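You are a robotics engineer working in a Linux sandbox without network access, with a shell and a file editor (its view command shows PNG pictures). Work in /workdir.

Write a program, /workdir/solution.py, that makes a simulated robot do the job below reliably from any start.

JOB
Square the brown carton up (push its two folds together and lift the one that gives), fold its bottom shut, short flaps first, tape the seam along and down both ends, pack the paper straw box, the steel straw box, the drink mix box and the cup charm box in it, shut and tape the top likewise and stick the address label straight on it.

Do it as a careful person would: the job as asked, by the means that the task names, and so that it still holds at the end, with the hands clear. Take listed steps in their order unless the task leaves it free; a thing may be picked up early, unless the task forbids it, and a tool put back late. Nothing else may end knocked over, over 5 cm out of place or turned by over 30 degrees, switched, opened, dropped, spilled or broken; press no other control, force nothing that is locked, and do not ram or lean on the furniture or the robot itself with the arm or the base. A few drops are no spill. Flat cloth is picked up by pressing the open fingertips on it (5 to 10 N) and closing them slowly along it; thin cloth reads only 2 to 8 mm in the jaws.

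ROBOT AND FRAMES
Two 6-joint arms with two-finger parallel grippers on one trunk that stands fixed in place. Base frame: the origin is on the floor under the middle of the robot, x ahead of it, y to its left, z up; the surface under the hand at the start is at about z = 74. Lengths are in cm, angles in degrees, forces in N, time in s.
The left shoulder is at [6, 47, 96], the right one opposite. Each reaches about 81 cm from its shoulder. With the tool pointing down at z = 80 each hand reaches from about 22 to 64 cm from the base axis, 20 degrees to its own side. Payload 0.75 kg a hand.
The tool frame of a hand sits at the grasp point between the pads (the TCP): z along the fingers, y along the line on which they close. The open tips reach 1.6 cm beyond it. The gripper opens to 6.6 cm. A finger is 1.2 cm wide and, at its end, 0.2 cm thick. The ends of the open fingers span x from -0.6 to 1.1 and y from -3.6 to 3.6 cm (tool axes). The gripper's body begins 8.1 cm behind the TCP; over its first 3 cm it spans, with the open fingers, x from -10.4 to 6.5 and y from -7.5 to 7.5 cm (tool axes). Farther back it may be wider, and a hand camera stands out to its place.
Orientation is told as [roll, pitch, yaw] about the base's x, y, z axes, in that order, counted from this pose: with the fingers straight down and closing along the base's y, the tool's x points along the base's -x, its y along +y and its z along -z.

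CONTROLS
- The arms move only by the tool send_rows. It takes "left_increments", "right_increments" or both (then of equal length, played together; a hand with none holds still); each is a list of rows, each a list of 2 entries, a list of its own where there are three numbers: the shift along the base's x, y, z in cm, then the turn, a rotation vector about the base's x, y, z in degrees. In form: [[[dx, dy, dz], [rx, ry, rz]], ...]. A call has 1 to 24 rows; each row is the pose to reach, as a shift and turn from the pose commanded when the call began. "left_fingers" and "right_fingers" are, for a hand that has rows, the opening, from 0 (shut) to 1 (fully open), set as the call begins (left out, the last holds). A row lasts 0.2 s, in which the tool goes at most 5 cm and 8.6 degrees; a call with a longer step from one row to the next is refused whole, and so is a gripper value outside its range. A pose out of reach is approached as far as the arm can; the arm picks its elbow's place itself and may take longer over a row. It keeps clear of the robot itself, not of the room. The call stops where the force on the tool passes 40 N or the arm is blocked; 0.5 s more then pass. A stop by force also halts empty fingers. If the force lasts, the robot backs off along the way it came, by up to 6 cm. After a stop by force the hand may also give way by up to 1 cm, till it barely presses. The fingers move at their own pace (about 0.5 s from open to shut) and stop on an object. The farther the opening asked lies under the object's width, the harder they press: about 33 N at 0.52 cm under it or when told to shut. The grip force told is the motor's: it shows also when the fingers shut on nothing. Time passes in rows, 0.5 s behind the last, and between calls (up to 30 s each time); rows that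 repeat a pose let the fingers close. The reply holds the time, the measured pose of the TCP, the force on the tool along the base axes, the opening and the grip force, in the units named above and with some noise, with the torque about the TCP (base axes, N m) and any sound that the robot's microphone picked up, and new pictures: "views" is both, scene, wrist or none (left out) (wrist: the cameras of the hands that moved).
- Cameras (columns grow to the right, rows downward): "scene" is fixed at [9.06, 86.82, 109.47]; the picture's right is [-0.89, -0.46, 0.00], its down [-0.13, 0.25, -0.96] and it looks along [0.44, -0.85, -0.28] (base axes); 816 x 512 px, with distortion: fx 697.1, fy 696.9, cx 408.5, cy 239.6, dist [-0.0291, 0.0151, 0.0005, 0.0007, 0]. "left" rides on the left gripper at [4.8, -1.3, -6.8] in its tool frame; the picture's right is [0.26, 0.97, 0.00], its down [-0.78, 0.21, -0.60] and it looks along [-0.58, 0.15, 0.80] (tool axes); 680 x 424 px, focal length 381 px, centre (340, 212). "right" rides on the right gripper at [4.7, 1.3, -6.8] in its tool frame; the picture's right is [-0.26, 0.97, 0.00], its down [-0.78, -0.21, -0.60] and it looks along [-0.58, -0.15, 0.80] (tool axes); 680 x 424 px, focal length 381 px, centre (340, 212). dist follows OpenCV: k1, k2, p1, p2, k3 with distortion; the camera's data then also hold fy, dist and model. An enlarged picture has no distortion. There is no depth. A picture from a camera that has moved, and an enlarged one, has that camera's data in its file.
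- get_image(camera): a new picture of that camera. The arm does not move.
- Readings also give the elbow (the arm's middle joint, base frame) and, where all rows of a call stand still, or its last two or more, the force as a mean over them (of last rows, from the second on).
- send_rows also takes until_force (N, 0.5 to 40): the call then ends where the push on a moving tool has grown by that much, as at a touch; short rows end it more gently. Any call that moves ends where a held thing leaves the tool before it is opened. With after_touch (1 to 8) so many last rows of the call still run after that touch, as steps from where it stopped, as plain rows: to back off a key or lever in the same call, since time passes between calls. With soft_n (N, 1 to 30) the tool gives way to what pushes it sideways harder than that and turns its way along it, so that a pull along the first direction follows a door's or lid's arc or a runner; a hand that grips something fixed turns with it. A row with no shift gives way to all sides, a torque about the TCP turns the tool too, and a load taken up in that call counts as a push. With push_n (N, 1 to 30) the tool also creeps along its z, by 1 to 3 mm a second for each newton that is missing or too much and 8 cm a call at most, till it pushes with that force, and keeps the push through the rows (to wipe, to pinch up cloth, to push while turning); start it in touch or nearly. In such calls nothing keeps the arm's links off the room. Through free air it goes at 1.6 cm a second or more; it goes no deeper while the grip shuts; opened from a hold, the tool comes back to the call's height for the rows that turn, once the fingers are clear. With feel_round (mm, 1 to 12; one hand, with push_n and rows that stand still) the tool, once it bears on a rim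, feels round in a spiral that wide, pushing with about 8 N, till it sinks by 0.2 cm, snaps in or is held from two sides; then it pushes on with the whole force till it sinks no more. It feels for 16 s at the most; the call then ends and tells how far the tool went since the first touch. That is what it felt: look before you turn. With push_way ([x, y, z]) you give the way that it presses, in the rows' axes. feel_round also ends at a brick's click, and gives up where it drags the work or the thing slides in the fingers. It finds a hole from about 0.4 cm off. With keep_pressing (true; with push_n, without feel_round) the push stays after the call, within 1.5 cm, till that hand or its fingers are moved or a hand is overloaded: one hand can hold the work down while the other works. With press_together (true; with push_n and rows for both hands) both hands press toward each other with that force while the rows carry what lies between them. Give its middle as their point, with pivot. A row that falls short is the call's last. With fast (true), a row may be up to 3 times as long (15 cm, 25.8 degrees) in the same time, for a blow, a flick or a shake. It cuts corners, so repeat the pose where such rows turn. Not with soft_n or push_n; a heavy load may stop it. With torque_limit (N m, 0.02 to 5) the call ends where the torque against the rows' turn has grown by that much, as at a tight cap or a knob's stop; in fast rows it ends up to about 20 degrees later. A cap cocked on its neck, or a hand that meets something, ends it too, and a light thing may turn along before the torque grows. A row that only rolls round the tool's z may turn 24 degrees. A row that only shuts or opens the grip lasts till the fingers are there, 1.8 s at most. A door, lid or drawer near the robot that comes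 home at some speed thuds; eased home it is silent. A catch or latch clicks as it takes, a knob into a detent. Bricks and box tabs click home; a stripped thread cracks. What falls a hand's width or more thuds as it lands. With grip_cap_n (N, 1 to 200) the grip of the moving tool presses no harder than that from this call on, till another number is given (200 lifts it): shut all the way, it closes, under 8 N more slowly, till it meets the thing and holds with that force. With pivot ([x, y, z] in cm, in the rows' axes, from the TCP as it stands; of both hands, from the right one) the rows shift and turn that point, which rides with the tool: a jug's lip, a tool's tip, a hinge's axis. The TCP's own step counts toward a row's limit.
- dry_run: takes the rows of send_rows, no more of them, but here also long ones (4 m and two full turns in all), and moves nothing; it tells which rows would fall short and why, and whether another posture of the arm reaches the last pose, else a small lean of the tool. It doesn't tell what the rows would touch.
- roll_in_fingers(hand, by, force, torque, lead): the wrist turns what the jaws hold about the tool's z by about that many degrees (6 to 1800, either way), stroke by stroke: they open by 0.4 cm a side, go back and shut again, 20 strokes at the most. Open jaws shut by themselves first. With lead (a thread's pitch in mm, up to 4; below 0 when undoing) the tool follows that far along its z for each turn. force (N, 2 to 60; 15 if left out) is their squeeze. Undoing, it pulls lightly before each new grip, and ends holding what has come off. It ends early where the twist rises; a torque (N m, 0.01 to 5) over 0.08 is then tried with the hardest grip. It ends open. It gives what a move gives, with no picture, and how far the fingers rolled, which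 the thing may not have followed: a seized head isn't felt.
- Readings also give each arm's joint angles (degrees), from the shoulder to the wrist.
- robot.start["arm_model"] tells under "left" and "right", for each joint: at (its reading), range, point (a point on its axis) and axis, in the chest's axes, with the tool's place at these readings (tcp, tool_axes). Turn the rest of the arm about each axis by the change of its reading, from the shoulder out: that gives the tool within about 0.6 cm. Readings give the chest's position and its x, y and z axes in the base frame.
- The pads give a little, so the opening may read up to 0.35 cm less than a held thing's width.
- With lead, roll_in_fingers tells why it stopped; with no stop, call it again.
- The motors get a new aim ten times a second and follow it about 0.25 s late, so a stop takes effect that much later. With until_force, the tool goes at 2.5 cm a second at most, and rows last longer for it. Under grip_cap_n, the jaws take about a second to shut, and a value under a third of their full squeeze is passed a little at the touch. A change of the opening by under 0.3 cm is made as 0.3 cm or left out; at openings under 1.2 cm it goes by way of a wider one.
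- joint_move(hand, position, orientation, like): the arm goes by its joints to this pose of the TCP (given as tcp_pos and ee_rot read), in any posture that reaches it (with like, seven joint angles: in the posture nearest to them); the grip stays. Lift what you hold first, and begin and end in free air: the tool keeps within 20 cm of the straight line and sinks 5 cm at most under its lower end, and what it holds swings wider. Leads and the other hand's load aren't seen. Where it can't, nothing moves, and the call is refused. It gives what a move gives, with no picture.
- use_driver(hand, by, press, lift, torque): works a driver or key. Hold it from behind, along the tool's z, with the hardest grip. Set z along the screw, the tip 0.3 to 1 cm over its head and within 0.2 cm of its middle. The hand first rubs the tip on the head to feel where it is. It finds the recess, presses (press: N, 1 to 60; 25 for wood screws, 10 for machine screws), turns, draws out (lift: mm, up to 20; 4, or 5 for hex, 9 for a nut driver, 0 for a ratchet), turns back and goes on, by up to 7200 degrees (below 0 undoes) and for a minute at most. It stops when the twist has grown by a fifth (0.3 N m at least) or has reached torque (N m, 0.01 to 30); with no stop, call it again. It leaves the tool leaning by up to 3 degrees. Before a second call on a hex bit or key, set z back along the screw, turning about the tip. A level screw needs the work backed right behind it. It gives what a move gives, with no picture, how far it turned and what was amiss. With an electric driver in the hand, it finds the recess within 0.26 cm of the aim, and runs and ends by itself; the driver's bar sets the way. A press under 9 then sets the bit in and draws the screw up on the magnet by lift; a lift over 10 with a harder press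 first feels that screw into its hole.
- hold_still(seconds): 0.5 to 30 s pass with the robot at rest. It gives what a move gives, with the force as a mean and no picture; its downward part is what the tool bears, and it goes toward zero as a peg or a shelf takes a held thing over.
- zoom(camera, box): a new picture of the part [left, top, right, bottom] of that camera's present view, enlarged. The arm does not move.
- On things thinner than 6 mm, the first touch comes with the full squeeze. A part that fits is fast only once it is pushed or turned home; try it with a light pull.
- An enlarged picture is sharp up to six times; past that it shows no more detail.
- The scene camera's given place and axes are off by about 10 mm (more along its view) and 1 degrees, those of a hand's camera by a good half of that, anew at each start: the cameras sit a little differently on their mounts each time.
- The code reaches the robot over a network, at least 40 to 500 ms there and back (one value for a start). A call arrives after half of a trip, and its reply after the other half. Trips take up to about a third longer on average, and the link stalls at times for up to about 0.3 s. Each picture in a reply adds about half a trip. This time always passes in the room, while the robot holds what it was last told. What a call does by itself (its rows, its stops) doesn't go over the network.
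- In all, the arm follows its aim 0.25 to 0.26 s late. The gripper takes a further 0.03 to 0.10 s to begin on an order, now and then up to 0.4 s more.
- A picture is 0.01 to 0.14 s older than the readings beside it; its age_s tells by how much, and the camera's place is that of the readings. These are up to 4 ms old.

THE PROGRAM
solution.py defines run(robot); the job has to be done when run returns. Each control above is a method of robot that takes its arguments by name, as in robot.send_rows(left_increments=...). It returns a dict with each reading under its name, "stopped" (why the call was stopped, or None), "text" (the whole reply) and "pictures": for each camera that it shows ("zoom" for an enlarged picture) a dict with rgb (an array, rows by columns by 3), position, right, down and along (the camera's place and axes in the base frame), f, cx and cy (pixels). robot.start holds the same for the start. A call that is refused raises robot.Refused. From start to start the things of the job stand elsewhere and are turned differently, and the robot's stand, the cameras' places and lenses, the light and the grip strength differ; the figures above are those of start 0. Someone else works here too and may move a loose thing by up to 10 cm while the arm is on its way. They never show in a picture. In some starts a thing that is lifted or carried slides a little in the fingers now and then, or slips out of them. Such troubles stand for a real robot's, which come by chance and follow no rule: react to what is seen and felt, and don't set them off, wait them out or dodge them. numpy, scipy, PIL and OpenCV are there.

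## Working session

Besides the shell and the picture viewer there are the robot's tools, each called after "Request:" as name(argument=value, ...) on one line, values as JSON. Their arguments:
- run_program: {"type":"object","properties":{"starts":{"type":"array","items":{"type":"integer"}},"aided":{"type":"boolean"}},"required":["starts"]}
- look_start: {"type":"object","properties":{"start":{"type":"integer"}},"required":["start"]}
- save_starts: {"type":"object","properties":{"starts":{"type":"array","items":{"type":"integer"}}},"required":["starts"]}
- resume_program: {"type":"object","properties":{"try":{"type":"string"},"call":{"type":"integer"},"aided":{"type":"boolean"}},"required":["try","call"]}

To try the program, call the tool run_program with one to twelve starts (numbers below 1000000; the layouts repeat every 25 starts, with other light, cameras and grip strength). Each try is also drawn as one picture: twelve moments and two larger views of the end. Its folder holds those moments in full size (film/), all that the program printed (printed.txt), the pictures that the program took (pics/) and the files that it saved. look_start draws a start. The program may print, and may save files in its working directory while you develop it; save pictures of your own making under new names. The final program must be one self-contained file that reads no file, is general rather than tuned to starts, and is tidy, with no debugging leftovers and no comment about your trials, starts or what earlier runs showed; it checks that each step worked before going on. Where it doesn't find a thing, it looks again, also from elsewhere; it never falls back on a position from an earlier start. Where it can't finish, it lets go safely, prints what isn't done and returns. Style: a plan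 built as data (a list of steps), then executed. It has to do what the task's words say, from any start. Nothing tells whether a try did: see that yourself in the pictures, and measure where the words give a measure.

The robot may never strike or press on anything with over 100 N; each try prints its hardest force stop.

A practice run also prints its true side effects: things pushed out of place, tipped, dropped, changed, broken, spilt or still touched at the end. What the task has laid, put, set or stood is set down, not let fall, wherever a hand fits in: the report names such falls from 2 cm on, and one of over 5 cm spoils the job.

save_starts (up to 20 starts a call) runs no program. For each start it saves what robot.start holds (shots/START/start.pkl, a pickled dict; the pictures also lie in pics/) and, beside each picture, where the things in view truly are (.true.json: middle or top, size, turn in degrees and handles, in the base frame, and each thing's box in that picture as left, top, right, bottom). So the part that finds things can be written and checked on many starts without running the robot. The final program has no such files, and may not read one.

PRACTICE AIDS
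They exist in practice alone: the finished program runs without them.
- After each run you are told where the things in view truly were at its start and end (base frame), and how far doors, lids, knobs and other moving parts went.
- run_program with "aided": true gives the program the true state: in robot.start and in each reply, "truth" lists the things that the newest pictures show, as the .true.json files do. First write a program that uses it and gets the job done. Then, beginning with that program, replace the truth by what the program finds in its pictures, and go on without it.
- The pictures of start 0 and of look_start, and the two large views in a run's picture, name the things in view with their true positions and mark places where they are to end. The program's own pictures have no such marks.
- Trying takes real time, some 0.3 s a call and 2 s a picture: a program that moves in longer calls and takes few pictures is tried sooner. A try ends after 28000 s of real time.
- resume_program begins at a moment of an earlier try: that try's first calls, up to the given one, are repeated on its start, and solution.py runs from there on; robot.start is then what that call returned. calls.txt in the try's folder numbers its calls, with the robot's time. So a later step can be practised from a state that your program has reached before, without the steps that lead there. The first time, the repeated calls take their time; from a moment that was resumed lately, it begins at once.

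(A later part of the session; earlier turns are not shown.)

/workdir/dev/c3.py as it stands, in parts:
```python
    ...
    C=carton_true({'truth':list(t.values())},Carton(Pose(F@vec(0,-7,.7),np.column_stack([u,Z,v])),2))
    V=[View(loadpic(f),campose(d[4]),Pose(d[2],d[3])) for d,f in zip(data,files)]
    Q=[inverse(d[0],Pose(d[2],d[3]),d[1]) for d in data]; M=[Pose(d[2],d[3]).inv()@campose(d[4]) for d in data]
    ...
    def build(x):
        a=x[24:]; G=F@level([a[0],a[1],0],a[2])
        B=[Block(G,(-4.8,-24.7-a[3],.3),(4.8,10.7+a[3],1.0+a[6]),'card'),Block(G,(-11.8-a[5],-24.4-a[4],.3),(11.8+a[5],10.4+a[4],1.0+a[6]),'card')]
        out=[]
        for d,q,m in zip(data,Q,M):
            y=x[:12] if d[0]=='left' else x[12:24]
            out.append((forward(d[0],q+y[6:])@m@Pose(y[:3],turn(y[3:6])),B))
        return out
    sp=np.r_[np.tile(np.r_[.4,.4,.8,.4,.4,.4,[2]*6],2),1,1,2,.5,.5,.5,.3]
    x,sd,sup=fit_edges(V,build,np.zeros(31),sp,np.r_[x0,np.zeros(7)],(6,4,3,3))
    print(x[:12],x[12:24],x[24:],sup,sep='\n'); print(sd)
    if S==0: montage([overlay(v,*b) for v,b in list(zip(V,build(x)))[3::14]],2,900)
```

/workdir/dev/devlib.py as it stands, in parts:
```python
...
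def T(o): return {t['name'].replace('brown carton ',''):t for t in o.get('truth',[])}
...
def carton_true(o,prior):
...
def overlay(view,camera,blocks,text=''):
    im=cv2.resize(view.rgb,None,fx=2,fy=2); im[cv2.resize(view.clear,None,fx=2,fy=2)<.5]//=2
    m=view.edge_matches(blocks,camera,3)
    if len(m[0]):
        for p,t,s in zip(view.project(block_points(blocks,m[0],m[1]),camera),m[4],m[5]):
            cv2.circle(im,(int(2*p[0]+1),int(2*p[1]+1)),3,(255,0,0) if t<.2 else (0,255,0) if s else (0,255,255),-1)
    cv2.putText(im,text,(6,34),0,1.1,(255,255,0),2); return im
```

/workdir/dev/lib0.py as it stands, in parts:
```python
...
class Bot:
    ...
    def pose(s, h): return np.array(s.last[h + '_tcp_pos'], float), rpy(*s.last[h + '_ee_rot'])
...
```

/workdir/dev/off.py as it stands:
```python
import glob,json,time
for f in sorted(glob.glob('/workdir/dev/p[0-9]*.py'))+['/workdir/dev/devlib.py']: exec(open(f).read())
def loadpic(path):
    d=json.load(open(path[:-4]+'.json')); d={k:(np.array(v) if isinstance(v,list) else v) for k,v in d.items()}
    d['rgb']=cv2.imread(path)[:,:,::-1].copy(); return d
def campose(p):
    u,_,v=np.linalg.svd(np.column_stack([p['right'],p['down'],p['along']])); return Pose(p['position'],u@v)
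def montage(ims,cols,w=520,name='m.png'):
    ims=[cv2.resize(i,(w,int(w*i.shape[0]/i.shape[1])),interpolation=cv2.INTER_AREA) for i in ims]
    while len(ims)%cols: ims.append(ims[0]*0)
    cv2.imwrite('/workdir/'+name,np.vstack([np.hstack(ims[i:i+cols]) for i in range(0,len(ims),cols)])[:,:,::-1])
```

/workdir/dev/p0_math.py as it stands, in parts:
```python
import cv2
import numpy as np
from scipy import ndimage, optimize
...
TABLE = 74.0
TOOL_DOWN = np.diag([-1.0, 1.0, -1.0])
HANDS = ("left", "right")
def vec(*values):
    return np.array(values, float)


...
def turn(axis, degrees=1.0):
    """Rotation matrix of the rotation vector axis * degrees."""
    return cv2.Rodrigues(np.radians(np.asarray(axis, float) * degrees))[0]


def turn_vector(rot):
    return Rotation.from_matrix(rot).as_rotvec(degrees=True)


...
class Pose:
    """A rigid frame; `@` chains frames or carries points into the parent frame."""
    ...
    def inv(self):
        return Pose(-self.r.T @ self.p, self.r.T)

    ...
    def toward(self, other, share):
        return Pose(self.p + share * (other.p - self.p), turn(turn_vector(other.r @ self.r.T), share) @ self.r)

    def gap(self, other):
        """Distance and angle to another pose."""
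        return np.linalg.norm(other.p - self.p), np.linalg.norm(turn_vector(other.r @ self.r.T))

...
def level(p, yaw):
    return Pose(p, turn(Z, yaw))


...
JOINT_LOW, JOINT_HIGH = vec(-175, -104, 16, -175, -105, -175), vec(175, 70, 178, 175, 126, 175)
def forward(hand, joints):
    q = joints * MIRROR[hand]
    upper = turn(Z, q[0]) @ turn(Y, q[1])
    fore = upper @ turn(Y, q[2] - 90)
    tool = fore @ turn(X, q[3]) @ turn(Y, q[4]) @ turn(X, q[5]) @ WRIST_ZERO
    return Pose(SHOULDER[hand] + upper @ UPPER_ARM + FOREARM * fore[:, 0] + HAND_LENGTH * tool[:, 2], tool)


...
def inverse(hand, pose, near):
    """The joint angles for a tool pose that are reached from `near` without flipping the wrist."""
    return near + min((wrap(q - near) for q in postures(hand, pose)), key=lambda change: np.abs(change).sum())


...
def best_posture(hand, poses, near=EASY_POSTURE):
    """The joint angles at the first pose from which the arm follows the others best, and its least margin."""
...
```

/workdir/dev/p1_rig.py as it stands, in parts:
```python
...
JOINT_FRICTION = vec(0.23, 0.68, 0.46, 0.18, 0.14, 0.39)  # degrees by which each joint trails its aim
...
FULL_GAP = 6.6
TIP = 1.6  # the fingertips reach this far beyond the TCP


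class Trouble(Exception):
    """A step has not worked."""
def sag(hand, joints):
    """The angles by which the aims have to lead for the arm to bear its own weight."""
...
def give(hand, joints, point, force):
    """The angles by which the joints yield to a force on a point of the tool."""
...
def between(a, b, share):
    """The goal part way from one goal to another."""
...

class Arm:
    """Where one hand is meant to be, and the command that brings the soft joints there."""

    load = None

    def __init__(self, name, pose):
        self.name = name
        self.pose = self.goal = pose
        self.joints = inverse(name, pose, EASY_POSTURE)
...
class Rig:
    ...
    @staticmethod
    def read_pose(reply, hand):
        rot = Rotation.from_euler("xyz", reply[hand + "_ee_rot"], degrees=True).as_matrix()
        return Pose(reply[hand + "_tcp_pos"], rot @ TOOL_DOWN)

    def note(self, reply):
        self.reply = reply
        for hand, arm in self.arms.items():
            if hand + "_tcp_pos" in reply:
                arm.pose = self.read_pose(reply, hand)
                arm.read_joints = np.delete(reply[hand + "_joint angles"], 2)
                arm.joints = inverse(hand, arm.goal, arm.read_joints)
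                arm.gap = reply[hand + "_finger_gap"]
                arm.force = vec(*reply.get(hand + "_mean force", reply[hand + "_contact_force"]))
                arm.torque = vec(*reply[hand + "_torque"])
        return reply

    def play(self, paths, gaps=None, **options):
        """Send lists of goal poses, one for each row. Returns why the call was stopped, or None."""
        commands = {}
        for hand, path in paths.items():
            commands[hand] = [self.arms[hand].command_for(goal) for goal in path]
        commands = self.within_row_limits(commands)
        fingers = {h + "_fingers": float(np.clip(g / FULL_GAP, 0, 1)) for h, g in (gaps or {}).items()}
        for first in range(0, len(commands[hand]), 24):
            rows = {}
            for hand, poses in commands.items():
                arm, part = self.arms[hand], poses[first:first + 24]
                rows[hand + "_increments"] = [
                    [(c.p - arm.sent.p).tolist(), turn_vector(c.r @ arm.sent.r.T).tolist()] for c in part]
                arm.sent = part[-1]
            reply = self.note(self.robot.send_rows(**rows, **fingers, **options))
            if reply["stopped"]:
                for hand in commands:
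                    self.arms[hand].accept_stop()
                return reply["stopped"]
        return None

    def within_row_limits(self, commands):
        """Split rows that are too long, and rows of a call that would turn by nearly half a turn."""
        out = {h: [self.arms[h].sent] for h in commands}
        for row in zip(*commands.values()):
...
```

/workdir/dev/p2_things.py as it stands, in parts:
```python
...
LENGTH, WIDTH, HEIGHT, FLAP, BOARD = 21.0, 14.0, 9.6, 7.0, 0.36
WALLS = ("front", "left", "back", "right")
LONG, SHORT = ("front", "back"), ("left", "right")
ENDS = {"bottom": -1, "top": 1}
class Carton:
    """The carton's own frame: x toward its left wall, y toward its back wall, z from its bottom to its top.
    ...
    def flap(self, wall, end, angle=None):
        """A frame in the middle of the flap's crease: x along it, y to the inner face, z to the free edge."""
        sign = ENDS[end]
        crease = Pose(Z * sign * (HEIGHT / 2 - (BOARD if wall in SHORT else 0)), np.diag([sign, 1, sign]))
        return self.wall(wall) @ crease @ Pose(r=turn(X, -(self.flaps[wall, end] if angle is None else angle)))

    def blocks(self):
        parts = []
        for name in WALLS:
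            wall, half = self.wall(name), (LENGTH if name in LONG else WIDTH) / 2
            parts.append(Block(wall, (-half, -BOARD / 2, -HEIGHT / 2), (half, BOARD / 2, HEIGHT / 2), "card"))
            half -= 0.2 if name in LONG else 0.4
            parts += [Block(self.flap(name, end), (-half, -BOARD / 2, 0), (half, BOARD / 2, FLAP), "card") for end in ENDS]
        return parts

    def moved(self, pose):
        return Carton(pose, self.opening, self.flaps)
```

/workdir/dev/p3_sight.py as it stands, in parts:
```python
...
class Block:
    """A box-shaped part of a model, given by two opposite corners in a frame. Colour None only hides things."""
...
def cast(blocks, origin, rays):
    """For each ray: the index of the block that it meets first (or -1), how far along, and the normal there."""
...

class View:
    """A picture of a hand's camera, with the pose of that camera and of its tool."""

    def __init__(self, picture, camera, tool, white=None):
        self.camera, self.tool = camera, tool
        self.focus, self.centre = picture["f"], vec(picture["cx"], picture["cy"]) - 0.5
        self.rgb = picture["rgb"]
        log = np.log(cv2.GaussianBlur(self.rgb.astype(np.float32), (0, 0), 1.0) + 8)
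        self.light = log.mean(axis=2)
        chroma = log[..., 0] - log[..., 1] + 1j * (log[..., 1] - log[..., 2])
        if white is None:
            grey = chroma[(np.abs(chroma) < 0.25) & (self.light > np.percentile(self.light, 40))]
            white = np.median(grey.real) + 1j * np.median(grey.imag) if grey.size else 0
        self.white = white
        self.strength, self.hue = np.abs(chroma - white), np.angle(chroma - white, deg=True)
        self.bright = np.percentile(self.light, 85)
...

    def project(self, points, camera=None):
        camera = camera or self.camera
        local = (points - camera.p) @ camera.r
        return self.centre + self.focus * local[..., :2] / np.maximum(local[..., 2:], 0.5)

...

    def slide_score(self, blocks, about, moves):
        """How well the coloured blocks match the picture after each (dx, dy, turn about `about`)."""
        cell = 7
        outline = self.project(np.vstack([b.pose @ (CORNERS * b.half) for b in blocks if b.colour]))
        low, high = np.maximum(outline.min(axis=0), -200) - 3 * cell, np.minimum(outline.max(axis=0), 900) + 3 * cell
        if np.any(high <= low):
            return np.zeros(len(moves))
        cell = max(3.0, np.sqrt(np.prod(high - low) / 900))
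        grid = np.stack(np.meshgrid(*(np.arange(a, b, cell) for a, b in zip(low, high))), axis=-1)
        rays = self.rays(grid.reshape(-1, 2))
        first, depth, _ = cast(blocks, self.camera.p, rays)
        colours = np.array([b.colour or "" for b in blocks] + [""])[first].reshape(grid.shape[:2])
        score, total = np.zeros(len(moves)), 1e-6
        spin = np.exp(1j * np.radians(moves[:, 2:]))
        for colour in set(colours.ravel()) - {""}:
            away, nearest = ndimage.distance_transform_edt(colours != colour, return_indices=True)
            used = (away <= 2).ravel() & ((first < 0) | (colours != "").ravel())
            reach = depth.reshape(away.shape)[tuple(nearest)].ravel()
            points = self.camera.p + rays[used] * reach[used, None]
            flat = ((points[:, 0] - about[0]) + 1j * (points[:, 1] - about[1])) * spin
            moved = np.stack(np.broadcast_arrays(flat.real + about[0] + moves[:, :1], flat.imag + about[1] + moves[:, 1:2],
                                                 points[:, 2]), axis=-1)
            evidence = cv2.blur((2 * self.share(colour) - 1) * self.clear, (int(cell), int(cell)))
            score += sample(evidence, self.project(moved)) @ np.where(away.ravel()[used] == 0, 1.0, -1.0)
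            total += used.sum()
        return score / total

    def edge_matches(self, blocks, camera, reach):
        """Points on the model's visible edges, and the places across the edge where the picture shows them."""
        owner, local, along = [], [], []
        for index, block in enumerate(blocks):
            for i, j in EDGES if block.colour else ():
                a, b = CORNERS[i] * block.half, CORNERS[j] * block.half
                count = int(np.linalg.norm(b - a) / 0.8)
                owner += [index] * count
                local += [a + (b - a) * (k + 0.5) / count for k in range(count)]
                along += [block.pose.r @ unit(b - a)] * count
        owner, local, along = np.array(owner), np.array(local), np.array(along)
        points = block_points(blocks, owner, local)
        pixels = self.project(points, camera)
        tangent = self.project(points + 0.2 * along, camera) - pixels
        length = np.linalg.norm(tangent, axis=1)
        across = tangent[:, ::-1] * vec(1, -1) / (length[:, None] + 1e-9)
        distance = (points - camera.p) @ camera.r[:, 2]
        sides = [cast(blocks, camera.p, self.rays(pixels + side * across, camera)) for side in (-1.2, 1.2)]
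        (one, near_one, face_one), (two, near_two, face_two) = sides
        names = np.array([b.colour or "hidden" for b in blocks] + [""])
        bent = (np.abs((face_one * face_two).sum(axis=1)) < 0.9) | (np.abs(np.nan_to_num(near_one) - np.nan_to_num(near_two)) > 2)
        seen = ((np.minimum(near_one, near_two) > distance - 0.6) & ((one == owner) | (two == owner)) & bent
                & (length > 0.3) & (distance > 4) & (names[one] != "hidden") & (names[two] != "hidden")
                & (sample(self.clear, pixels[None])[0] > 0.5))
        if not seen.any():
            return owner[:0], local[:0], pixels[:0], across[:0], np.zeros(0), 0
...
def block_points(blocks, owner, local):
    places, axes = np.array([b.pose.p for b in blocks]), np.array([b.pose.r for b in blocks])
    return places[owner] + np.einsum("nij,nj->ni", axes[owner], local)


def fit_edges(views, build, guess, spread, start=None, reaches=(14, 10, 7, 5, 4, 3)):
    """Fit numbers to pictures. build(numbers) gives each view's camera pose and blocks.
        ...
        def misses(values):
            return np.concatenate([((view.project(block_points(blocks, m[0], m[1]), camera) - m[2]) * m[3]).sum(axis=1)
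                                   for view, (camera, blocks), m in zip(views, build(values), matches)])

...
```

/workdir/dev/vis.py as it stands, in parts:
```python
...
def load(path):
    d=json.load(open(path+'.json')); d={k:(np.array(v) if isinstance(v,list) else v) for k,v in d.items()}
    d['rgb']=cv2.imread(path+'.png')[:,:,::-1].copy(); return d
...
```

View /workdir/m.png

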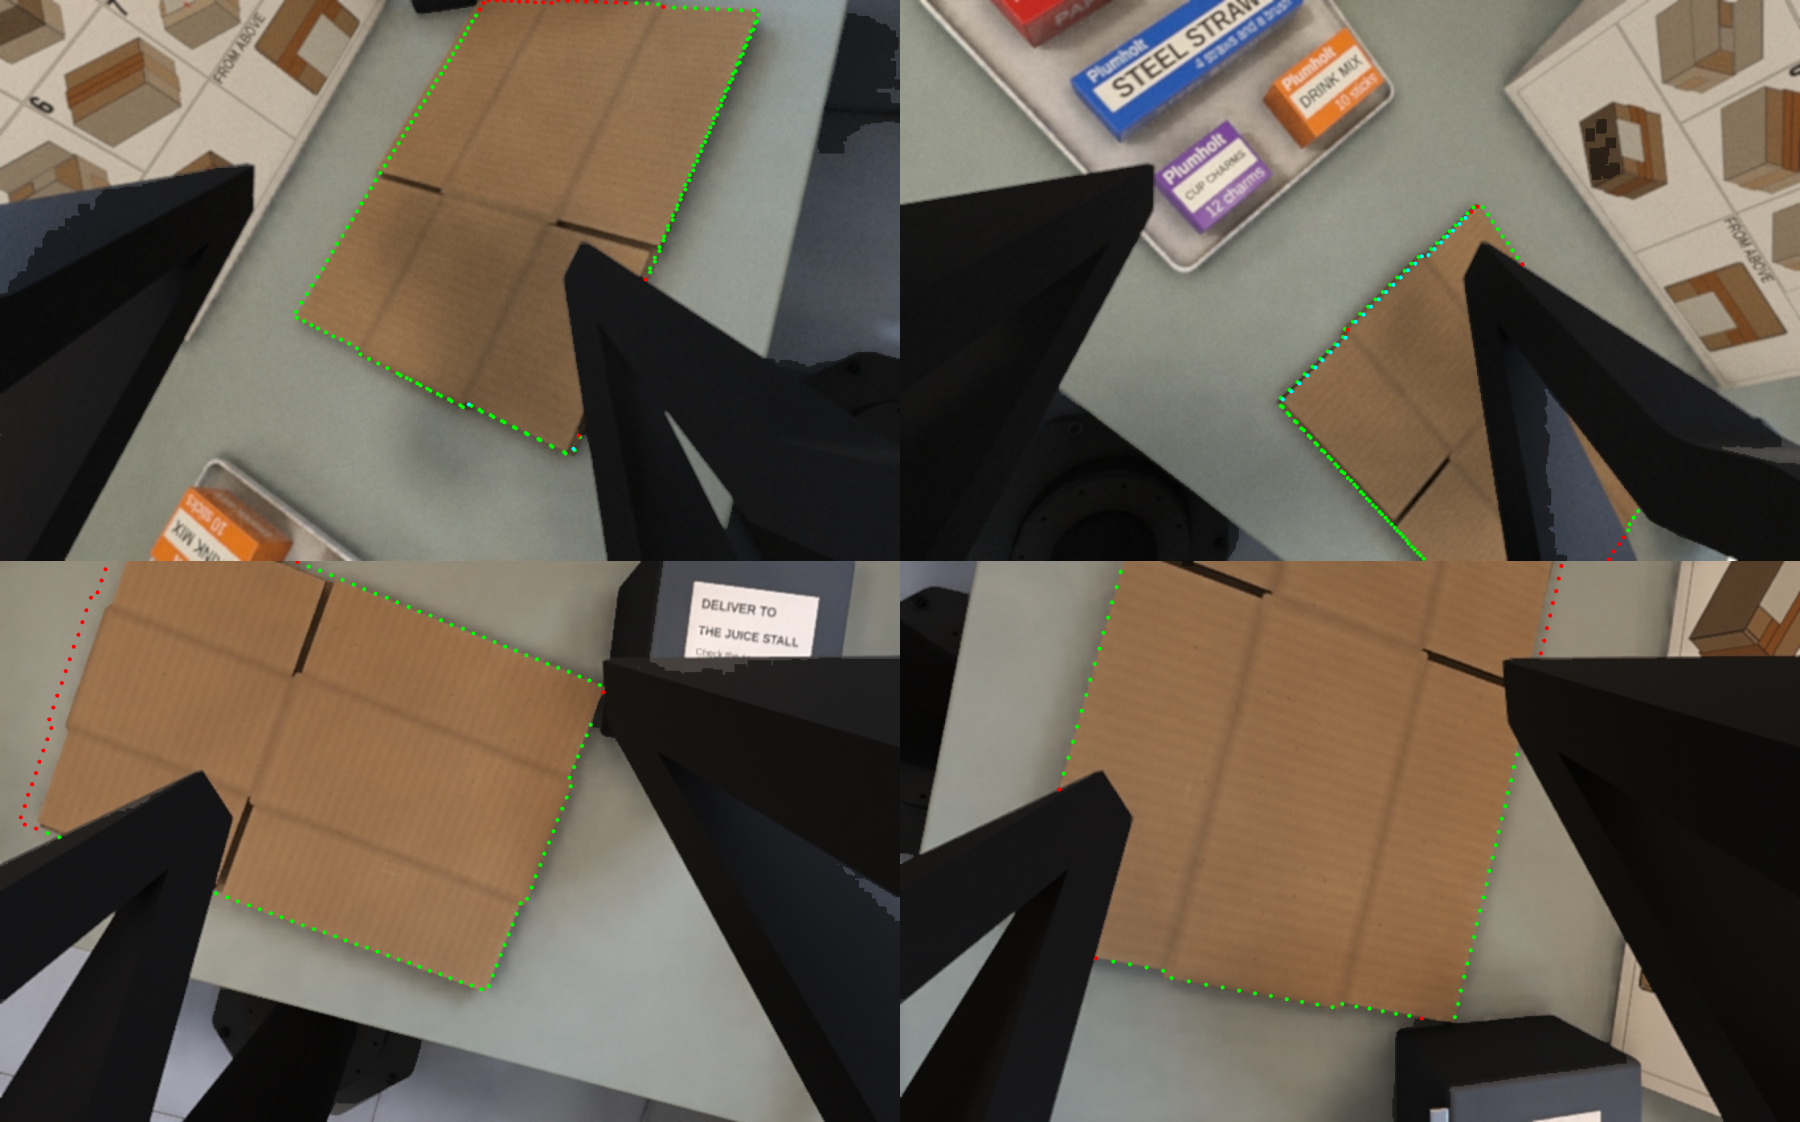

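```bash
cd /workdir; python3 - <<'P'
s=open('/workdir/dev/p3_sight.py').read()
a=s.index("    def project(self, points, camera=None):"); b=s.index("    def slide_score")
s=s[:a]+s[b:]
s=s.replace('''class View:
    """A picture of a hand's camera, with the pose of that camera and of its tool."""

    def __init__(self, picture, camera, tool, white=None):
        self.camera, self.tool = camera, tool
        self.focus, self.centre = picture["f"], vec(picture["cx"], picture["cy"]) - 0.5
        self.rgb = picture["rgb"]
''','''class Camera:
    """A pinhole camera with radial distortion."""

    def __init__(self, pose, focus, centre, bulge=0.0):
        self.pose, self.focus, self.centre, self.bulge = pose, focus, centre, bulge

    def project(self, points):
        local = (points - self.pose.p) @ self.pose.r
        flat = local[..., :2] / np.maximum(local[..., 2:], 0.5)
        return self.centre + self.focus * flat * self.stretch(flat)

    def stretch(self, flat):
        return 1 + self.bulge * np.minimum((flat**2).sum(axis=-1, keepdims=True), 1.5)

    def rays(self, pixels):
        flat = seen = (pixels - self.centre) / self.focus
        for _ in range(3):
            flat = seen / self.stretch(flat)
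        return np.column_stack([flat, np.ones(len(flat))]) @ self.pose.r.T


class View:
    """A picture of a hand's camera."""

    def __init__(self, rgb, camera, white=None):
        self.rgb, self.camera = rgb, camera
''')
s=s.replace("self.project(np.vstack","self.camera.project(np.vstack").replace("self.rays(grid","self.camera.rays(grid").replace("self.camera.p,","self.camera.pose.p,").replace("self.camera.p +","self.camera.pose.p +").replace("self.project(moved)","self.camera.project(moved)")
s=s.replace("self.project(points, camera)","camera.project(points)").replace("self.project(points + 0.2 * along, camera)","camera.project(points + 0.2 * along)").replace("(points - camera.p) @ camera.r[:, 2]","(points - camera.pose.p) @ camera.pose.r[:, 2]").replace("cast(blocks, camera.p, self.rays(pixels + side * across, camera))","cast(blocks, camera.pose.p, camera.rays(pixels + side * across))")
s=s.replace('''            return np.concatenate([((view.project(block_points(blocks, m[0], m[1]), camera) - m[2]) * m[3]).sum(axis=1)
                                   for view, (camera, blocks), m in zip(views, build(values), matches)])''','''            return np.concatenate([((camera.project(block_points(blocks, m[0], m[1])) - m[2]) * m[3]).sum(axis=1)
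                                   for (camera, blocks), m in zip(build(values), matches)])''')
s=s.replace("local += [a + (b - a) * (k + 0.5) / count for k in range(count)]","local += [(a + (b - a) * (k + 0.5) / count) / block.half for k in range(count)]")
s=s.replace("np.array([b.pose.r for b in blocks])","np.array([b.pose.r * b.half for b in blocks])")
open('/workdir/dev/p3_sight.py','w').write(s)
s=open('/workdir/dev/devlib.py').read()
s=s.replace("view.project(block_points(blocks,m[0],m[1]),camera)","camera.project(block_points(blocks,m[0],m[1]))")
open('/workdir/dev/devlib.py','w').write(s)
s=open('/workdir/dev/c3.py').read()
s=s.replace("View(loadpic(f),campose(d[4]),Pose(d[2],d[3]))","View(loadpic(f)['rgb'],None)")
s=s.replace("out.append((forward(d[0],q+y[6:])@m@Pose(y[:3],turn(y[3:6])),B))","l=x[31:35] if d[0]=='left' else x[35:]; out.append((Camera(forward(d[0],q+y[6:])@m@Pose(y[:3],turn(y[3:6])),380.6*(1+l[0]/100),vec(339.5,211.5)+l[2:],l[1]/100),B))")
s=s.replace(",.5,.5,.5,.3]",",.5,.5,.5,.3,3,5,4,4,3,5,4,4]").replace("np.zeros(31)","np.zeros(39)").replace("np.zeros(7)","np.zeros(15)").replace("(6,4,3,3)","(10,8,6,4,3,3)").replace("x[24:],sup","x[24:31],x[31:],sup")
open('/workdir/dev/c3.py','w').write(s)
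P
python3 dev/c3.py
```

```text
[ 0.6   0.02 -0.88  0.12  0.48  0.34  0.05  0.02  0.29  0.02 -0.33 -1.07]
[ 0.73  0.06  1.34 -0.66  0.29  0.22 -0.76  0.92 -0.73  2.91 -0.01  1.36]
[-0.08  0.24  0.32 -0.33 -0.42  0.1  -0.69]
[-0.85  5.83  1.95  0.43  0.94 -1.04  1.03  1.52]
0.7772684488671565
[0.07 0.06 0.19 0.12 0.24 0.32 0.05 0.05 0.05 0.02 0.02 0.4  0.05 0.04 0.11 0.1  0.24 0.32 0.04 0.05 0.05 0.02 0.02 0.4  0.04 0.04 0.06 0.02 0.02 0.02 0.02 0.53 0.27 0.76 1.06 0.32 0.38 0.81 0.78]
[ 0.21  0.35 -1.21 -0.14  0.08  0.14 -0.15 -0.61  0.5   1.53 -0.66 -2.17]
[ 0.35  0.2   0.85  0.06  0.13 -0.01  0.07  0.76 -0.86  0.15  1.06 -1.74]
[ 0.02 -0.05  0.24 -0.31 -0.4   0.09 -0.15]
[ 0.49  3.57  3.5  -0.55 -0.73 -1.2  -1.58 -1.41]
0.8291200824845847
[0.08 0.08 0.19 0.15 0.24 0.32 0.06 0.09 0.07 0.03 0.03 0.4  0.07 0.06 0.15 0.11 0.24 0.32 0.05 0.09 0.07 0.03 0.02 0.4  0.06 0.05 0.07 0.03 0.03 0.02 0.04 0.55 0.37 1.01 1.29 0.45 0.39 0.95 0.97]
```

```bash
cd /workdir; python3 - <<'P'
import json,pickle
for s in range(0,27,3):
    print(s,[{k:v for k,v in json.load(open(f'shots/{s}/pics/000_{h}.json')).items() if k not in('position','right','down','along','age_s')} for h in ('left','right')])
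P
cat >> dev/c3.py <<'P'
    rr={h:[] for h in HANDS}
    x[32]=x[36]=0; x,sd,sup=fit_edges(V,build,np.zeros(39),np.r_[sp[:32],1e-3,4,4,3,1e-3,4,4],x,(8,6,4,3)); print('k=0',sup,x[24:])
    for d,v,(K,B) in zip(data,V,build(x)):
        m=v.edge_matches(B,K,8); p=K.project(block_points(B,m[0],m[1])); e=((m[2]-p)*m[3]).sum(1); r=p-K.centre; n=np.linalg.norm(r,axis=1); c=(r*m[3]).sum(1)/n
        ok=(m[4]>.6)&(abs(c)>.7); rr[d[0]]+=list(zip(n[ok],e[ok]/c[ok]))
    for h in HANDS:
        a=np.array(rr[h]); print(h,[(k,round(float(np.median(a[(a[:,0]>k)&(a[:,0]<k+50),1])),1),int(((a[:,0]>k)&(a[:,0]<k+50)).sum())) for k in range(0,380,50)])
P
python3 dev/c3.py 2>&1 | grep -E "^(k=0|left|right)"
```

```text
0 [{'f': 380.6, 'cx': 340.0, 'cy': 212.0}, {'f': 380.6, 'cx': 340.0, 'cy': 212.0}]
3 [{'f': 380.6, 'cx': 340.0, 'cy': 212.0}, {'f': 380.6, 'cx': 340.0, 'cy': 212.0}]
6 [{'f': 380.6, 'cx': 340.0, 'cy': 212.0}, {'f': 380.6, 'cx': 340.0, 'cy': 212.0}]
9 [{'f': 380.6, 'cx': 340.0, 'cy': 212.0}, {'f': 380.6, 'cx': 340.0, 'cy': 212.0}]
12 [{'f': 380.6, 'cx': 340.0, 'cy': 212.0}, {'f': 380.6, 'cx': 340.0, 'cy': 212.0}]
15 [{'f': 380.6, 'cx': 340.0, 'cy': 212.0}, {'f': 380.6, 'cx': 340.0, 'cy': 212.0}]
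18 [{'f': 380.6, 'cx': 340.0, 'cy': 212.0}, {'f': 380.6, 'cx': 340.0, 'cy': 212.0}]
21 [{'f': 380.6, 'cx': 340.0, 'cy': 212.0}, {'f': 380.6, 'cx': 340.0, 'cy': 212.0}]
24 [{'f': 380.6, 'cx': 340.0, 'cy': 212.0}, {'f': 380.6, 'cx': 340.0, 'cy': 212.0}]
k=0 0.7573083677432357 [-0.05  0.21  0.22 -0.31 -0.39  0.14 -0.69  2.07  0.   -2.88 -1.53  0.95 -0.    0.64  1.87]
left [(0, -0.1, 110), (50, -0.2, 681), (100, -0.4, 520), (150, 0.3, 524), (200, 3.6, 132), (250, 8.1, 50), (300, 5.8, 54), (350, 8.1, 16)]
right [(0, nan, 0), (50, 0.2, 522), (100, 0.1, 1954), (150, -0.1, 1151), (200, -0.2, 619), (250, -0.1, 138), (300, 0.0, 72), (350, nan, 0)]
k=0 0.7896645546163491 [ 0.11 -0.08  0.1  -0.25 -0.33  0.15 -0.08  1.91  0.   -2.65 -1.66 -0.8  -0.   -1.35 -1.1 ]
left [(0, -0.0, 99), (50, -0.1, 309), (100, -0.5, 414), (150, -1.0, 281), (200, 0.3, 82), (250, 5.9, 9), (300, 4.4, 56), (350, 1.6, 9)]
right [(0, nan, 0), (50, -0.0, 403), (100, 0.0, 872), (150, -0.2, 813), (200, -0.3, 284), (250, -0.4, 85), (300, 0.1, 35), (350, -2.3, 3)]
```

```bash
cd /workdir; cat > dev/c4.py <<'P'
exec(open('/workdir/dev/off.py').read())
ims=[]
for run,S in (('052_start0',0),('052_start2',2)):
    data=pickle.load(open(f'runs/{run}/cal.pkl','rb')); files=sorted(glob.glob(f'runs/{run}/pics/*.png'))[3:]
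    t={}
    for d in data: t.update(T({'truth':d[5]}))
    c=t['brown carton']; F=level([*c['centre'][:2],TABLE],c['yaw']+90); v,u,_=F.r.T
    C=carton_true({'truth':list(t.values())},Carton(Pose(F@vec(0,-7,.7),np.column_stack([u,Z,v])),2))
    V=[View(loadpic(f)['rgb'],None) for d,f in zip(data,files)]
    Q=[inverse(d[0],Pose(d[2],d[3]),d[1]) for d in data]; M=[Pose(d[2],d[3]).inv()@campose(d[4]) for d in data]
    x0={0:[0.54,-0.26,-0.76,-0.21,0.33,0.3,-0.05,-0.,0.21,-0.04,-0.35,-1.09,0.68,0.11,1.33,-0.45,0.24,0.26,-1.04,0.1,-0.14,2.82,-0.,1.38],2:[0.09,0.23,-0.82,-0.42,-0.17,0.03,-0.41,-0.21,0.5,1.69,-0.66,-2.24,0.38,0.25,0.46,-0.08,0.2,-0.06,-0.03,0.54,-0.75,0.09,1.06,-1.97]}[S]
    def build(x):
        a=x[24:]; c=C.moved(F@level([a[0],a[1],0],a[2])@F.inv()@C.pose); B=[]
        for name in WALLS:
            wall, half = c.wall(name), (LENGTH if name in LONG else WIDTH) / 2
            B.append(Block(wall, (-half-a[3], -BOARD / 2, -HEIGHT / 2), (half+a[3], BOARD / 2, HEIGHT / 2), "card"))
            half -= a[4] if name in LONG else a[5]
            B += [Block(c.flap(name, end), (-half, -BOARD / 2, 0), (half, BOARD / 2, FLAP+(a[6] if name in LONG else a[7])), "card") for end in ENDS]
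        out=[]
        for d,q,m in zip(data,Q,M):
            y=x[:12] if d[0]=='left' else x[12:24]; l=x[32:34] if d[0]=='left' else x[34:]
            out.append((Camera(forward(d[0],q+y[6:])@m@Pose(y[:3],turn(y[3:6])),380.6*(1+l[0]/100),vec(339.5,211.5),l[1]/100),B))
        return out
    for ls in (3,1e-3):
        sp=np.r_[np.tile(np.r_[.4,.4,.8,.4,.4,.4,[2]*6],2),1,1,2,.5,.5,.5,.3,.3,[ls]*4]
        x,sd,sup=fit_edges(V,build,np.zeros(36),sp,np.r_[x0,np.zeros(12)],(10,8,6,4,3,3))
        print(x[:12],x[12:24],np.r_[x[24:],sup],sep='\n')
    ims+=[overlay(v,*b) for v,b in list(zip(V,build(x)))[3::28]]
montage(ims,2,900)
P
python3 dev/c4.py
```

```text
[ 0.6  -0.25 -0.55 -0.16  0.29  0.23 -0.1  -0.13  0.17 -0.03 -0.38 -1.21]
[ 0.68  0.12  1.27 -0.4   0.28  0.22 -1.08 -0.11 -0.12  2.71 -0.02  1.42]
[ 0.22  0.01 -0.01  0.07  0.35  0.31  0.13  0.09 -0.85  0.84  0.2  -0.44  0.94]
[ 0.61 -0.3  -0.79 -0.25  0.28  0.22 -0.09 -0.12  0.15 -0.03 -0.37 -1.23]
[ 0.68  0.13  1.28 -0.39  0.28  0.22 -1.09 -0.08 -0.13  2.72 -0.02  1.44]
[ 0.22  0.   -0.04  0.06  0.36  0.31  0.13  0.07 -0.    0.    0.   -0.    0.94]
[ 0.2   0.15 -0.53 -0.53 -0.21 -0.05 -0.24 -0.29  0.26  1.63 -0.63 -2.51]
[ 0.41  0.35  0.51  0.06  0.21  0.02 -0.14  0.31 -0.58  0.09  1.11 -1.87]
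[ 0.12 -0.19 -0.34  0.01  0.38  0.34  0.1   0.07 -0.53 -0.3  -0.23 -0.41  0.96]
[ 0.19  0.13 -0.72 -0.56 -0.19 -0.04 -0.22 -0.36  0.28  1.64 -0.62 -2.51]
[ 0.42  0.34  0.39  0.05  0.21  0.02 -0.14  0.31 -0.57  0.09  1.1  -1.86]
[ 0.11 -0.2  -0.35  0.01  0.39  0.35  0.1   0.08 -0.   -0.   -0.   -0.    0.96]
```

View /workdir/m.png

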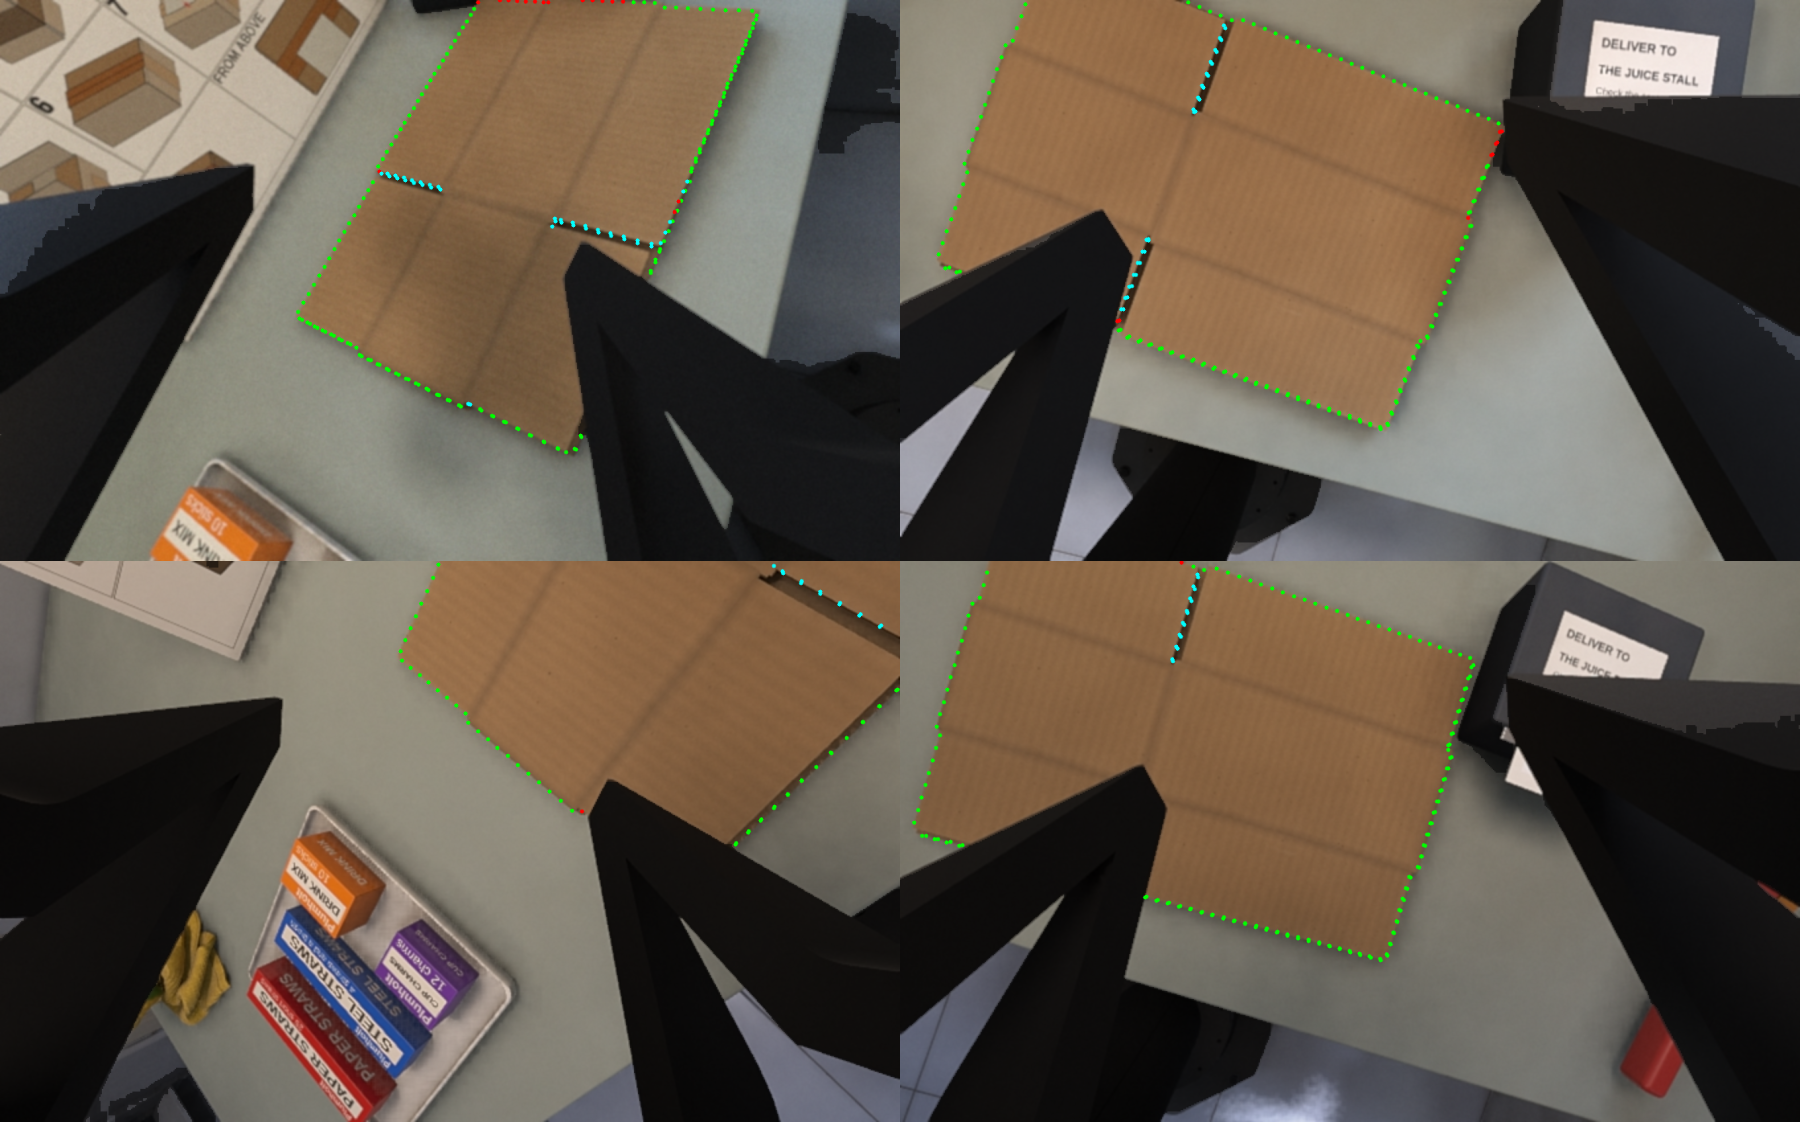

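```bash
cd /workdir
python3 - <<'P'
s=open('/workdir/dev/p3_sight.py').read()
a=s.index('class Camera:'); b=s.index('class View:')
s=s[:a]+'''class Camera:
    """A pinhole camera."""

    def __init__(self, pose, focus, centre):
        self.pose, self.focus, self.centre = pose, focus, centre

    def project(self, points):
        local = (points - self.pose.p) @ self.pose.r
        return self.centre + self.focus * local[..., :2] / np.maximum(local[..., 2:], 0.5)

    def rays(self, pixels):
        return np.column_stack([(pixels - self.centre) / self.focus, np.ones(len(pixels))]) @ self.pose.r.T


'''+s[b:]
open('/workdir/dev/p3_sight.py','w').write(s)
s=open('/workdir/dev/p2_things.py').read()
s=s.replace("half -= 0.2 if name in LONG else 0.4","half -= BOARD")
open('/workdir/dev/p2_things.py','w').write(s)

s=open('/workdir/dev/p1_rig.py').read()
a=s.index('class Arm:')
s=s[:a]+'''def read_pose(reply, hand):
    rot = Rotation.from_euler("xyz", reply[hand + "_ee_rot"], degrees=True).as_matrix()
    return Pose(reply[hand + "_tcp_pos"], rot @ TOOL_DOWN)


def camera_pose(picture):
    axes = np.column_stack([picture["right"], picture["down"], picture["along"]])
    return Pose(picture["position"], Rotation.from_matrix(axes).as_matrix())


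class Arm:
    """Where one hand truly is and is meant to be, and the command that brings the soft joints there."""

    def __init__(self, name, start):
        self.name = name
        self.error = np.zeros(6)  # true joint angles less the read ones
        self.mount = read_pose(start, name).inv() @ camera_pose(start["pictures"][name])
        self.mount_error = Pose()
        self.load = None  # the point of the tool at which a held thing weighs, and its weight
        self.outline = HAND_OUTLINE
        self.read(start)
        self.stand()
        self.sent = Pose(forward(name, self.joints + sag(name, self.joints)).p, TOOL_DOWN)

    def read(self, reply):
        name = self.name
        self.read_joints = inverse(name, read_pose(reply, name), np.delete(reply[name + "_joint angles"], 2))
        self.gap = reply[name + "_finger_gap"]

    @property
    def pose(self):
        return forward(self.name, self.read_joints + self.error)

    def stand(self):
        """Take the present pose as the goal, as the robot does after a stop."""
        self.joints, self.goal = self.read_joints + self.error, self.pose
        self.lag, self.trim, self.lead = np.zeros(6), np.zeros(6), np.zeros(6)
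        self.sent = forward(self.name, self.read_joints)

    def calibrate(self, numbers):
        self.joints = self.joints + numbers[6:] - self.error
        self.mount_error, self.error = Pose(numbers[:3], turn(numbers[3:6])), numbers[6:]
        self.goal = forward(self.name, self.joints)

    def command_for(self, goal):
        joints = inverse(self.name, goal, self.joints)
        self.lag = np.clip(self.lag + 3 * (joints - self.joints), -JOINT_FRICTION, JOINT_FRICTION)
        self.joints, self.goal = joints, goal
        self.lead = self.lag + self.trim + sag(self.name, joints)
        if self.load:
            self.lead -= give(self.name, joints, self.load[0], -Z * self.load[1])
        if isinstance(goal, Push):
            self.lead += give(self.name, joints, goal.point, goal.force)
        return forward(self.name, np.clip(joints - self.error + self.lead, JOINT_LOW + 1, JOINT_HIGH - 1))


class Rig:
    """The two arms, moved by poses."""

    def __init__(self, robot):
        self.robot = robot
        self.arms = {hand: Arm(hand, robot.start) for hand in HANDS}
        self.left, self.right = self.arms["left"], self.arms["right"]
        self.ceiling = TABLE + 10  # the hands travel above this height
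        self.heard = ""

    def note(self, reply):
        for hand, arm in self.arms.items():
            if hand + "_tcp_pos" in reply:
                arm.read(reply)
        self.heard += "".join(line for line in reply["text"].splitlines() if line.startswith("heard"))
        return reply

    def play(self, paths, gaps=None, **options):
        """Send lists of goal poses, one for each row. Returns why the call was stopped, or None."""
        commands = self.within_row_limits({h: [self.arms[h].command_for(g) for g in path] for h, path in paths.items()})
        fingers = {h + "_fingers": float(np.clip(g / FULL_GAP, 0, 1)) for h, g in (gaps or {}).items()}
        for first in range(0, max(map(len, commands.values())), 22):
            rows = {}
            for hand, poses in commands.items():
                arm, part = self.arms[hand], poses[first:first + 22]
                rows[hand + "_increments"] = [
                    [(c.p - arm.sent.p).tolist(), turn_vector(c.r @ arm.sent.r.T).tolist()] for c in part]
                arm.sent = part[-1]
            reply = self.note(self.robot.send_rows(**rows, **fingers, **options))
            for hand in commands:
                arm = self.arms[hand]
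                if reply["stopped"]:
                    arm.stand()
                elif re.search(rf"{hand} hand out of reach.*\\b{len(part)}\\b", reply["text"]):
                    arm.sent = forward(hand, arm.read_joints + arm.lead)
            if reply["stopped"]:
                return reply["stopped"]
        return None

    def within_row_limits(self, commands):
        """Split rows that are too long."""
        out = {h: [self.arms[h].sent] for h in commands}
        for row in zip(*commands.values()):
            last = {h: out[h][-1] for h in commands}
            parts = 1 + int(max(np.max(last[h].gap(c) / vec(4.8, 8.0)) for h, c in zip(commands, row)))
            for hand, pose in zip(commands, row):
                out[hand] += [last[hand].toward(pose, (k + 1) / parts) for k in range(parts)]
        return {h: poses[1:] for h, poses in out.items()}

    def move(self, left=None, right=None, step=4.0, spin=7.0, rest=0, gaps=None, **options):
        """Go straight to a pose, or through a list of them; `step` cm and `spin` degrees a row at most."""
        ways = {h: w if isinstance(w, list) else [w] for h, w in zip(HANDS, (left, right)) if w is not None}
        for hand in gaps or {}:
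            ways.setdefault(hand, [self.arms[hand].goal])
        paths = {h: [self.arms[h].goal] for h in ways}
        for leg in range(max(map(len, ways.values()))):
            ends = {h: (paths[h][-1], w[min(leg, len(w) - 1)]) for h, w in ways.items()}
            rows = 1 + int(max(np.max(a.gap(b) / vec(step, spin)) for a, b in ends.values()) - 1e-6)
            rise = max(np.linalg.norm(getattr(b, "force", 0) - getattr(a, "force", 0)) for a, b in ends.values())
            rows = max(rows, int(rise / 4))
            for hand, (a, b) in ends.items():
                paths[hand] += [between(a, b, (k + 1) / rows) for k in range(rows)]
        stopped = self.play({h: p[1:] + p[-1:] * rest for h, p in paths.items()}, gaps, **options)
        if stopped and "until_force" not in options:
            raise Trouble(f"a move was stopped: {stopped}")
        return stopped

    def travel(self, left=None, right=None, gaps=None):
        """Go joint by joint, above the ceiling, to a pose or to the first of a list in a posture that suits all."""
        ways = {}
        for hand, goal in zip(HANDS, (left, right)):
            if goal is not None:
                arm = self.arms[hand]
                joints = best_posture(hand, goal if isinstance(goal, list) else [goal], arm.joints)[0]
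                if joints[4] * arm.joints[4] < 150:
                    self.flip_wrist(arm, joints)
                ways[hand], arm.trim = (arm.joints, joints), np.zeros(6)
        rows = 1 + int(max(np.abs(b - a).max() for a, b in ways.values()) / 6)
        paths = {}
        for hand, (a, b) in ways.items():
            poses = [forward(hand, a + (b - a) * k / rows) for k in range(rows + 1)]
            paths[hand] = [self.lifted(self.arms[hand], pose) for pose in poses] + poses[-1:]
        self.move(**paths, spin=7.7, rest=1, gaps=gaps)

    def lifted(self, arm, pose, spare=0.0):
        return pose + Z * max(0, self.ceiling + spare - (pose @ arm.outline)[:, 2].min())

    def flip_wrist(self, arm, joints):
        """Rows cannot be trusted to lead through the straight wrist, so the arm goes by its joints."""
        self.move(**{arm.name: self.lifted(arm, arm.goal, 5)})
        goal = self.lifted(arm, forward(arm.name, joints), 5)
        arm.joints, arm.lag, arm.trim = inverse(arm.name, goal, joints), np.zeros(6), np.zeros(6)
        arm.sent = arm.command_for(goal)
        angles = Rotation.from_matrix(arm.sent.r @ TOOL_DOWN).as_euler("xyz", degrees=True)
        reply = self.note(self.robot.joint_move(hand=arm.name, position=arm.sent.p.tolist(), orientation=angles.tolist(),
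                                                like=np.insert(arm.joints, 2, 0).tolist()))
        if reply["stopped"]:
            arm.stand()
            raise Trouble(f"the {arm.name} arm was stopped on its way")

    def settle(self, *hands, within=0.15, tries=2):
        """In free air: trim the commands until the hands stand where they are meant to."""
        for _ in range(tries):
            off = [self.arms[h] for h in hands if np.any(self.arms[h].pose.gap(self.arms[h].goal) > vec(within, 0.8))]
            if not off:
                break
            for arm in off:
                miss = np.clip(arm.joints - arm.read_joints - arm.error, -2, 2)
                arm.trim, arm.lag = arm.trim + 0.8 * miss, np.clip(arm.lag + 1.5 * miss, -JOINT_FRICTION, JOINT_FRICTION)
            self.move(**{arm.name: arm.goal for arm in off}, rest=1)

    def grip(self, rows=4, **gaps):
        options = {k: gaps.pop(k) for k in list(gaps) if k not in HANDS}
        self.move(gaps=gaps, rest=rows - 1, **options)
'''
s=s.replace('''TIP = 1.6  # the fingertips reach this far beyond the TCP
''','''TIP = 1.6  # the fingertips reach this far beyond the TCP
HAND_OUTLINE = np.array([[0, 3.6, TIP], [0, -3.6, TIP], [6.5, 0, -7], [-10.5, 0, -11], [0, 7.5, -8], [0, -7.5, -8],
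                         [0, 0, -24]])
''')
open('/workdir/dev/p1_rig.py','w').write(s)
s=open('/workdir/dev/p0_math.py').read()
s=s.replace("import cv2\n","import re\n\nimport cv2\n",1)
open('/workdir/dev/p0_math.py','w').write(s)
P
python3 - <<'P'
import pickle
d=pickle.load(open('/workdir/runs/052_start0/cal.pkl','rb'))
t={x['name']:x for e in d for x in e[5]}
for k in ('label feeder','address label','red tape gun'): print(t[k])
P
grep -h "out of reach" runs/*/printed.txt | sed 's/#[0-9]*//' | cut -c1-200 | sort | uniq | shuf -n 6 --random-source=dev/p0_math.py; grep -h ">>" runs/*/printed.txt | sed 's/#[0-9]*//; s/[0-9.]\+/N/g' | cut -c1-150 | sort | uniq -c | sort -rn | head -24
```

```text
{'name': 'label feeder', 'centre': [61.9, -26.3, 77.7], 'size': [12.0, 11.8, 7.5], 'yaw': -80.0, 'tilt': 0, 'foot_top_z': [74.0, 81.5]}
{'name': 'address label', 'centre': [59.3, -26.8, 81.5], 'size': [7.6, 11.4, 0.0], 'yaw': -80.0, 'tilt': 0, 'foot_top_z': [81.4, 81.6]}
{'name': 'red tape gun', 'centre': [50.9, -44.6, 76.9], 'size': [30.7, 12.5, 5.8], 'yaw': -2.0, 'tilt': 0, 'foot_top_z': [74.0, 79.8], 'handles': [[41.5, -46.1, 76.9]]}
   >>  right hand out of reach, approached as far as the arm can: row 13 (row 13: the arm can't take that pose from this posture; short by 1.8 cm and 5.0 degrees)
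   >>  left hand out of reach, approached as far as the arm can: row 1 (row 1: the arm would meet the robot's body; short by 0.8 cm and 1.0 degrees)
   >>  left hand out of reach, approached as far as the arm can: row 4 (row 4: joint 6 at its end (1 is at the shoulder); short by 1.0 cm and 1.0 degrees)
   >>  left hand out of reach, approached as far as the arm can: row 1 (row 1: joint 6 at its end (1 is at the shoulder); short by 0.3 cm and 4.0 degrees)
   >>  right hand out of reach, approached as far as the arm can: row 1 (row 1: the arm can't take that pose from this posture; short by 2.2 cm and 7.0 degrees)
   >>  right hand out of reach, approached as far as the arm can: row 1 (row 1: the arm can't take that pose from this posture; short by 0.7 cm and 0.0 degrees)
     29    >>  heard: rip
     18    >>  right hand out of reach, approached as far as the arm can: row N (row N: joint N at its end (N is at the shoulder); short by N cm and N degrees
     10    >>  the left wrist leant on something, up to N N
      7    >>  heard: snap
      6    >>  right hand out of reach, approached as far as the arm can: row N (row N: the arm is stretched; short by N cm and N degrees)
      6    >>  right hand out of reach, approached as far as the arm can: row N (row N: the arm can't take that pose from this posture; short by N cm and N de
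      6    >>  left hand out of reach, approached as far as the arm can: row N (row N: joint N at its end (N is at the shoulder); short by N cm and N degrees)
      3    >>  stopped in row N (right hand): the force on the tool passed its limit at N N (the readings are from after the stop); the commanded pose is now 
      2    >>  stopped in row N (right hand): the held thing left the tool; the commanded pose is now the measured one
      2    >>  stopped in row N (left hand): the force on the tool passed its limit at N N (the readings are from after the stop); the commanded pose is now t
      2    >>  left hand out of reach, approached as far as the arm can: row N (row N: the arm would meet the robot's body; short by N cm and N degrees)
      2    >>  left hand out of reach, approached as far as the arm can: row N (row N: joint N, N at its end (N is at the shoulder); short by N cm and N degre
      2    >>  heard: rip, rip
      1    >> stops so far: N
      1    >> stopped in row N (right hand): the arm was blocked (hand on something outside); the commanded pose is now the measured one
      1    >>  right hand out of reach, approached as far as the arm can: row N (row N: the arm would meet the other arm; short by N cm and N degrees)
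      1    >>  left hand out of reach, approached as far as the arm can: row N (row N: the arm can't take that pose from this posture; short by N cm and N deg
      1    >>  heard: thud
      1    >>  heard: rip, snap
```

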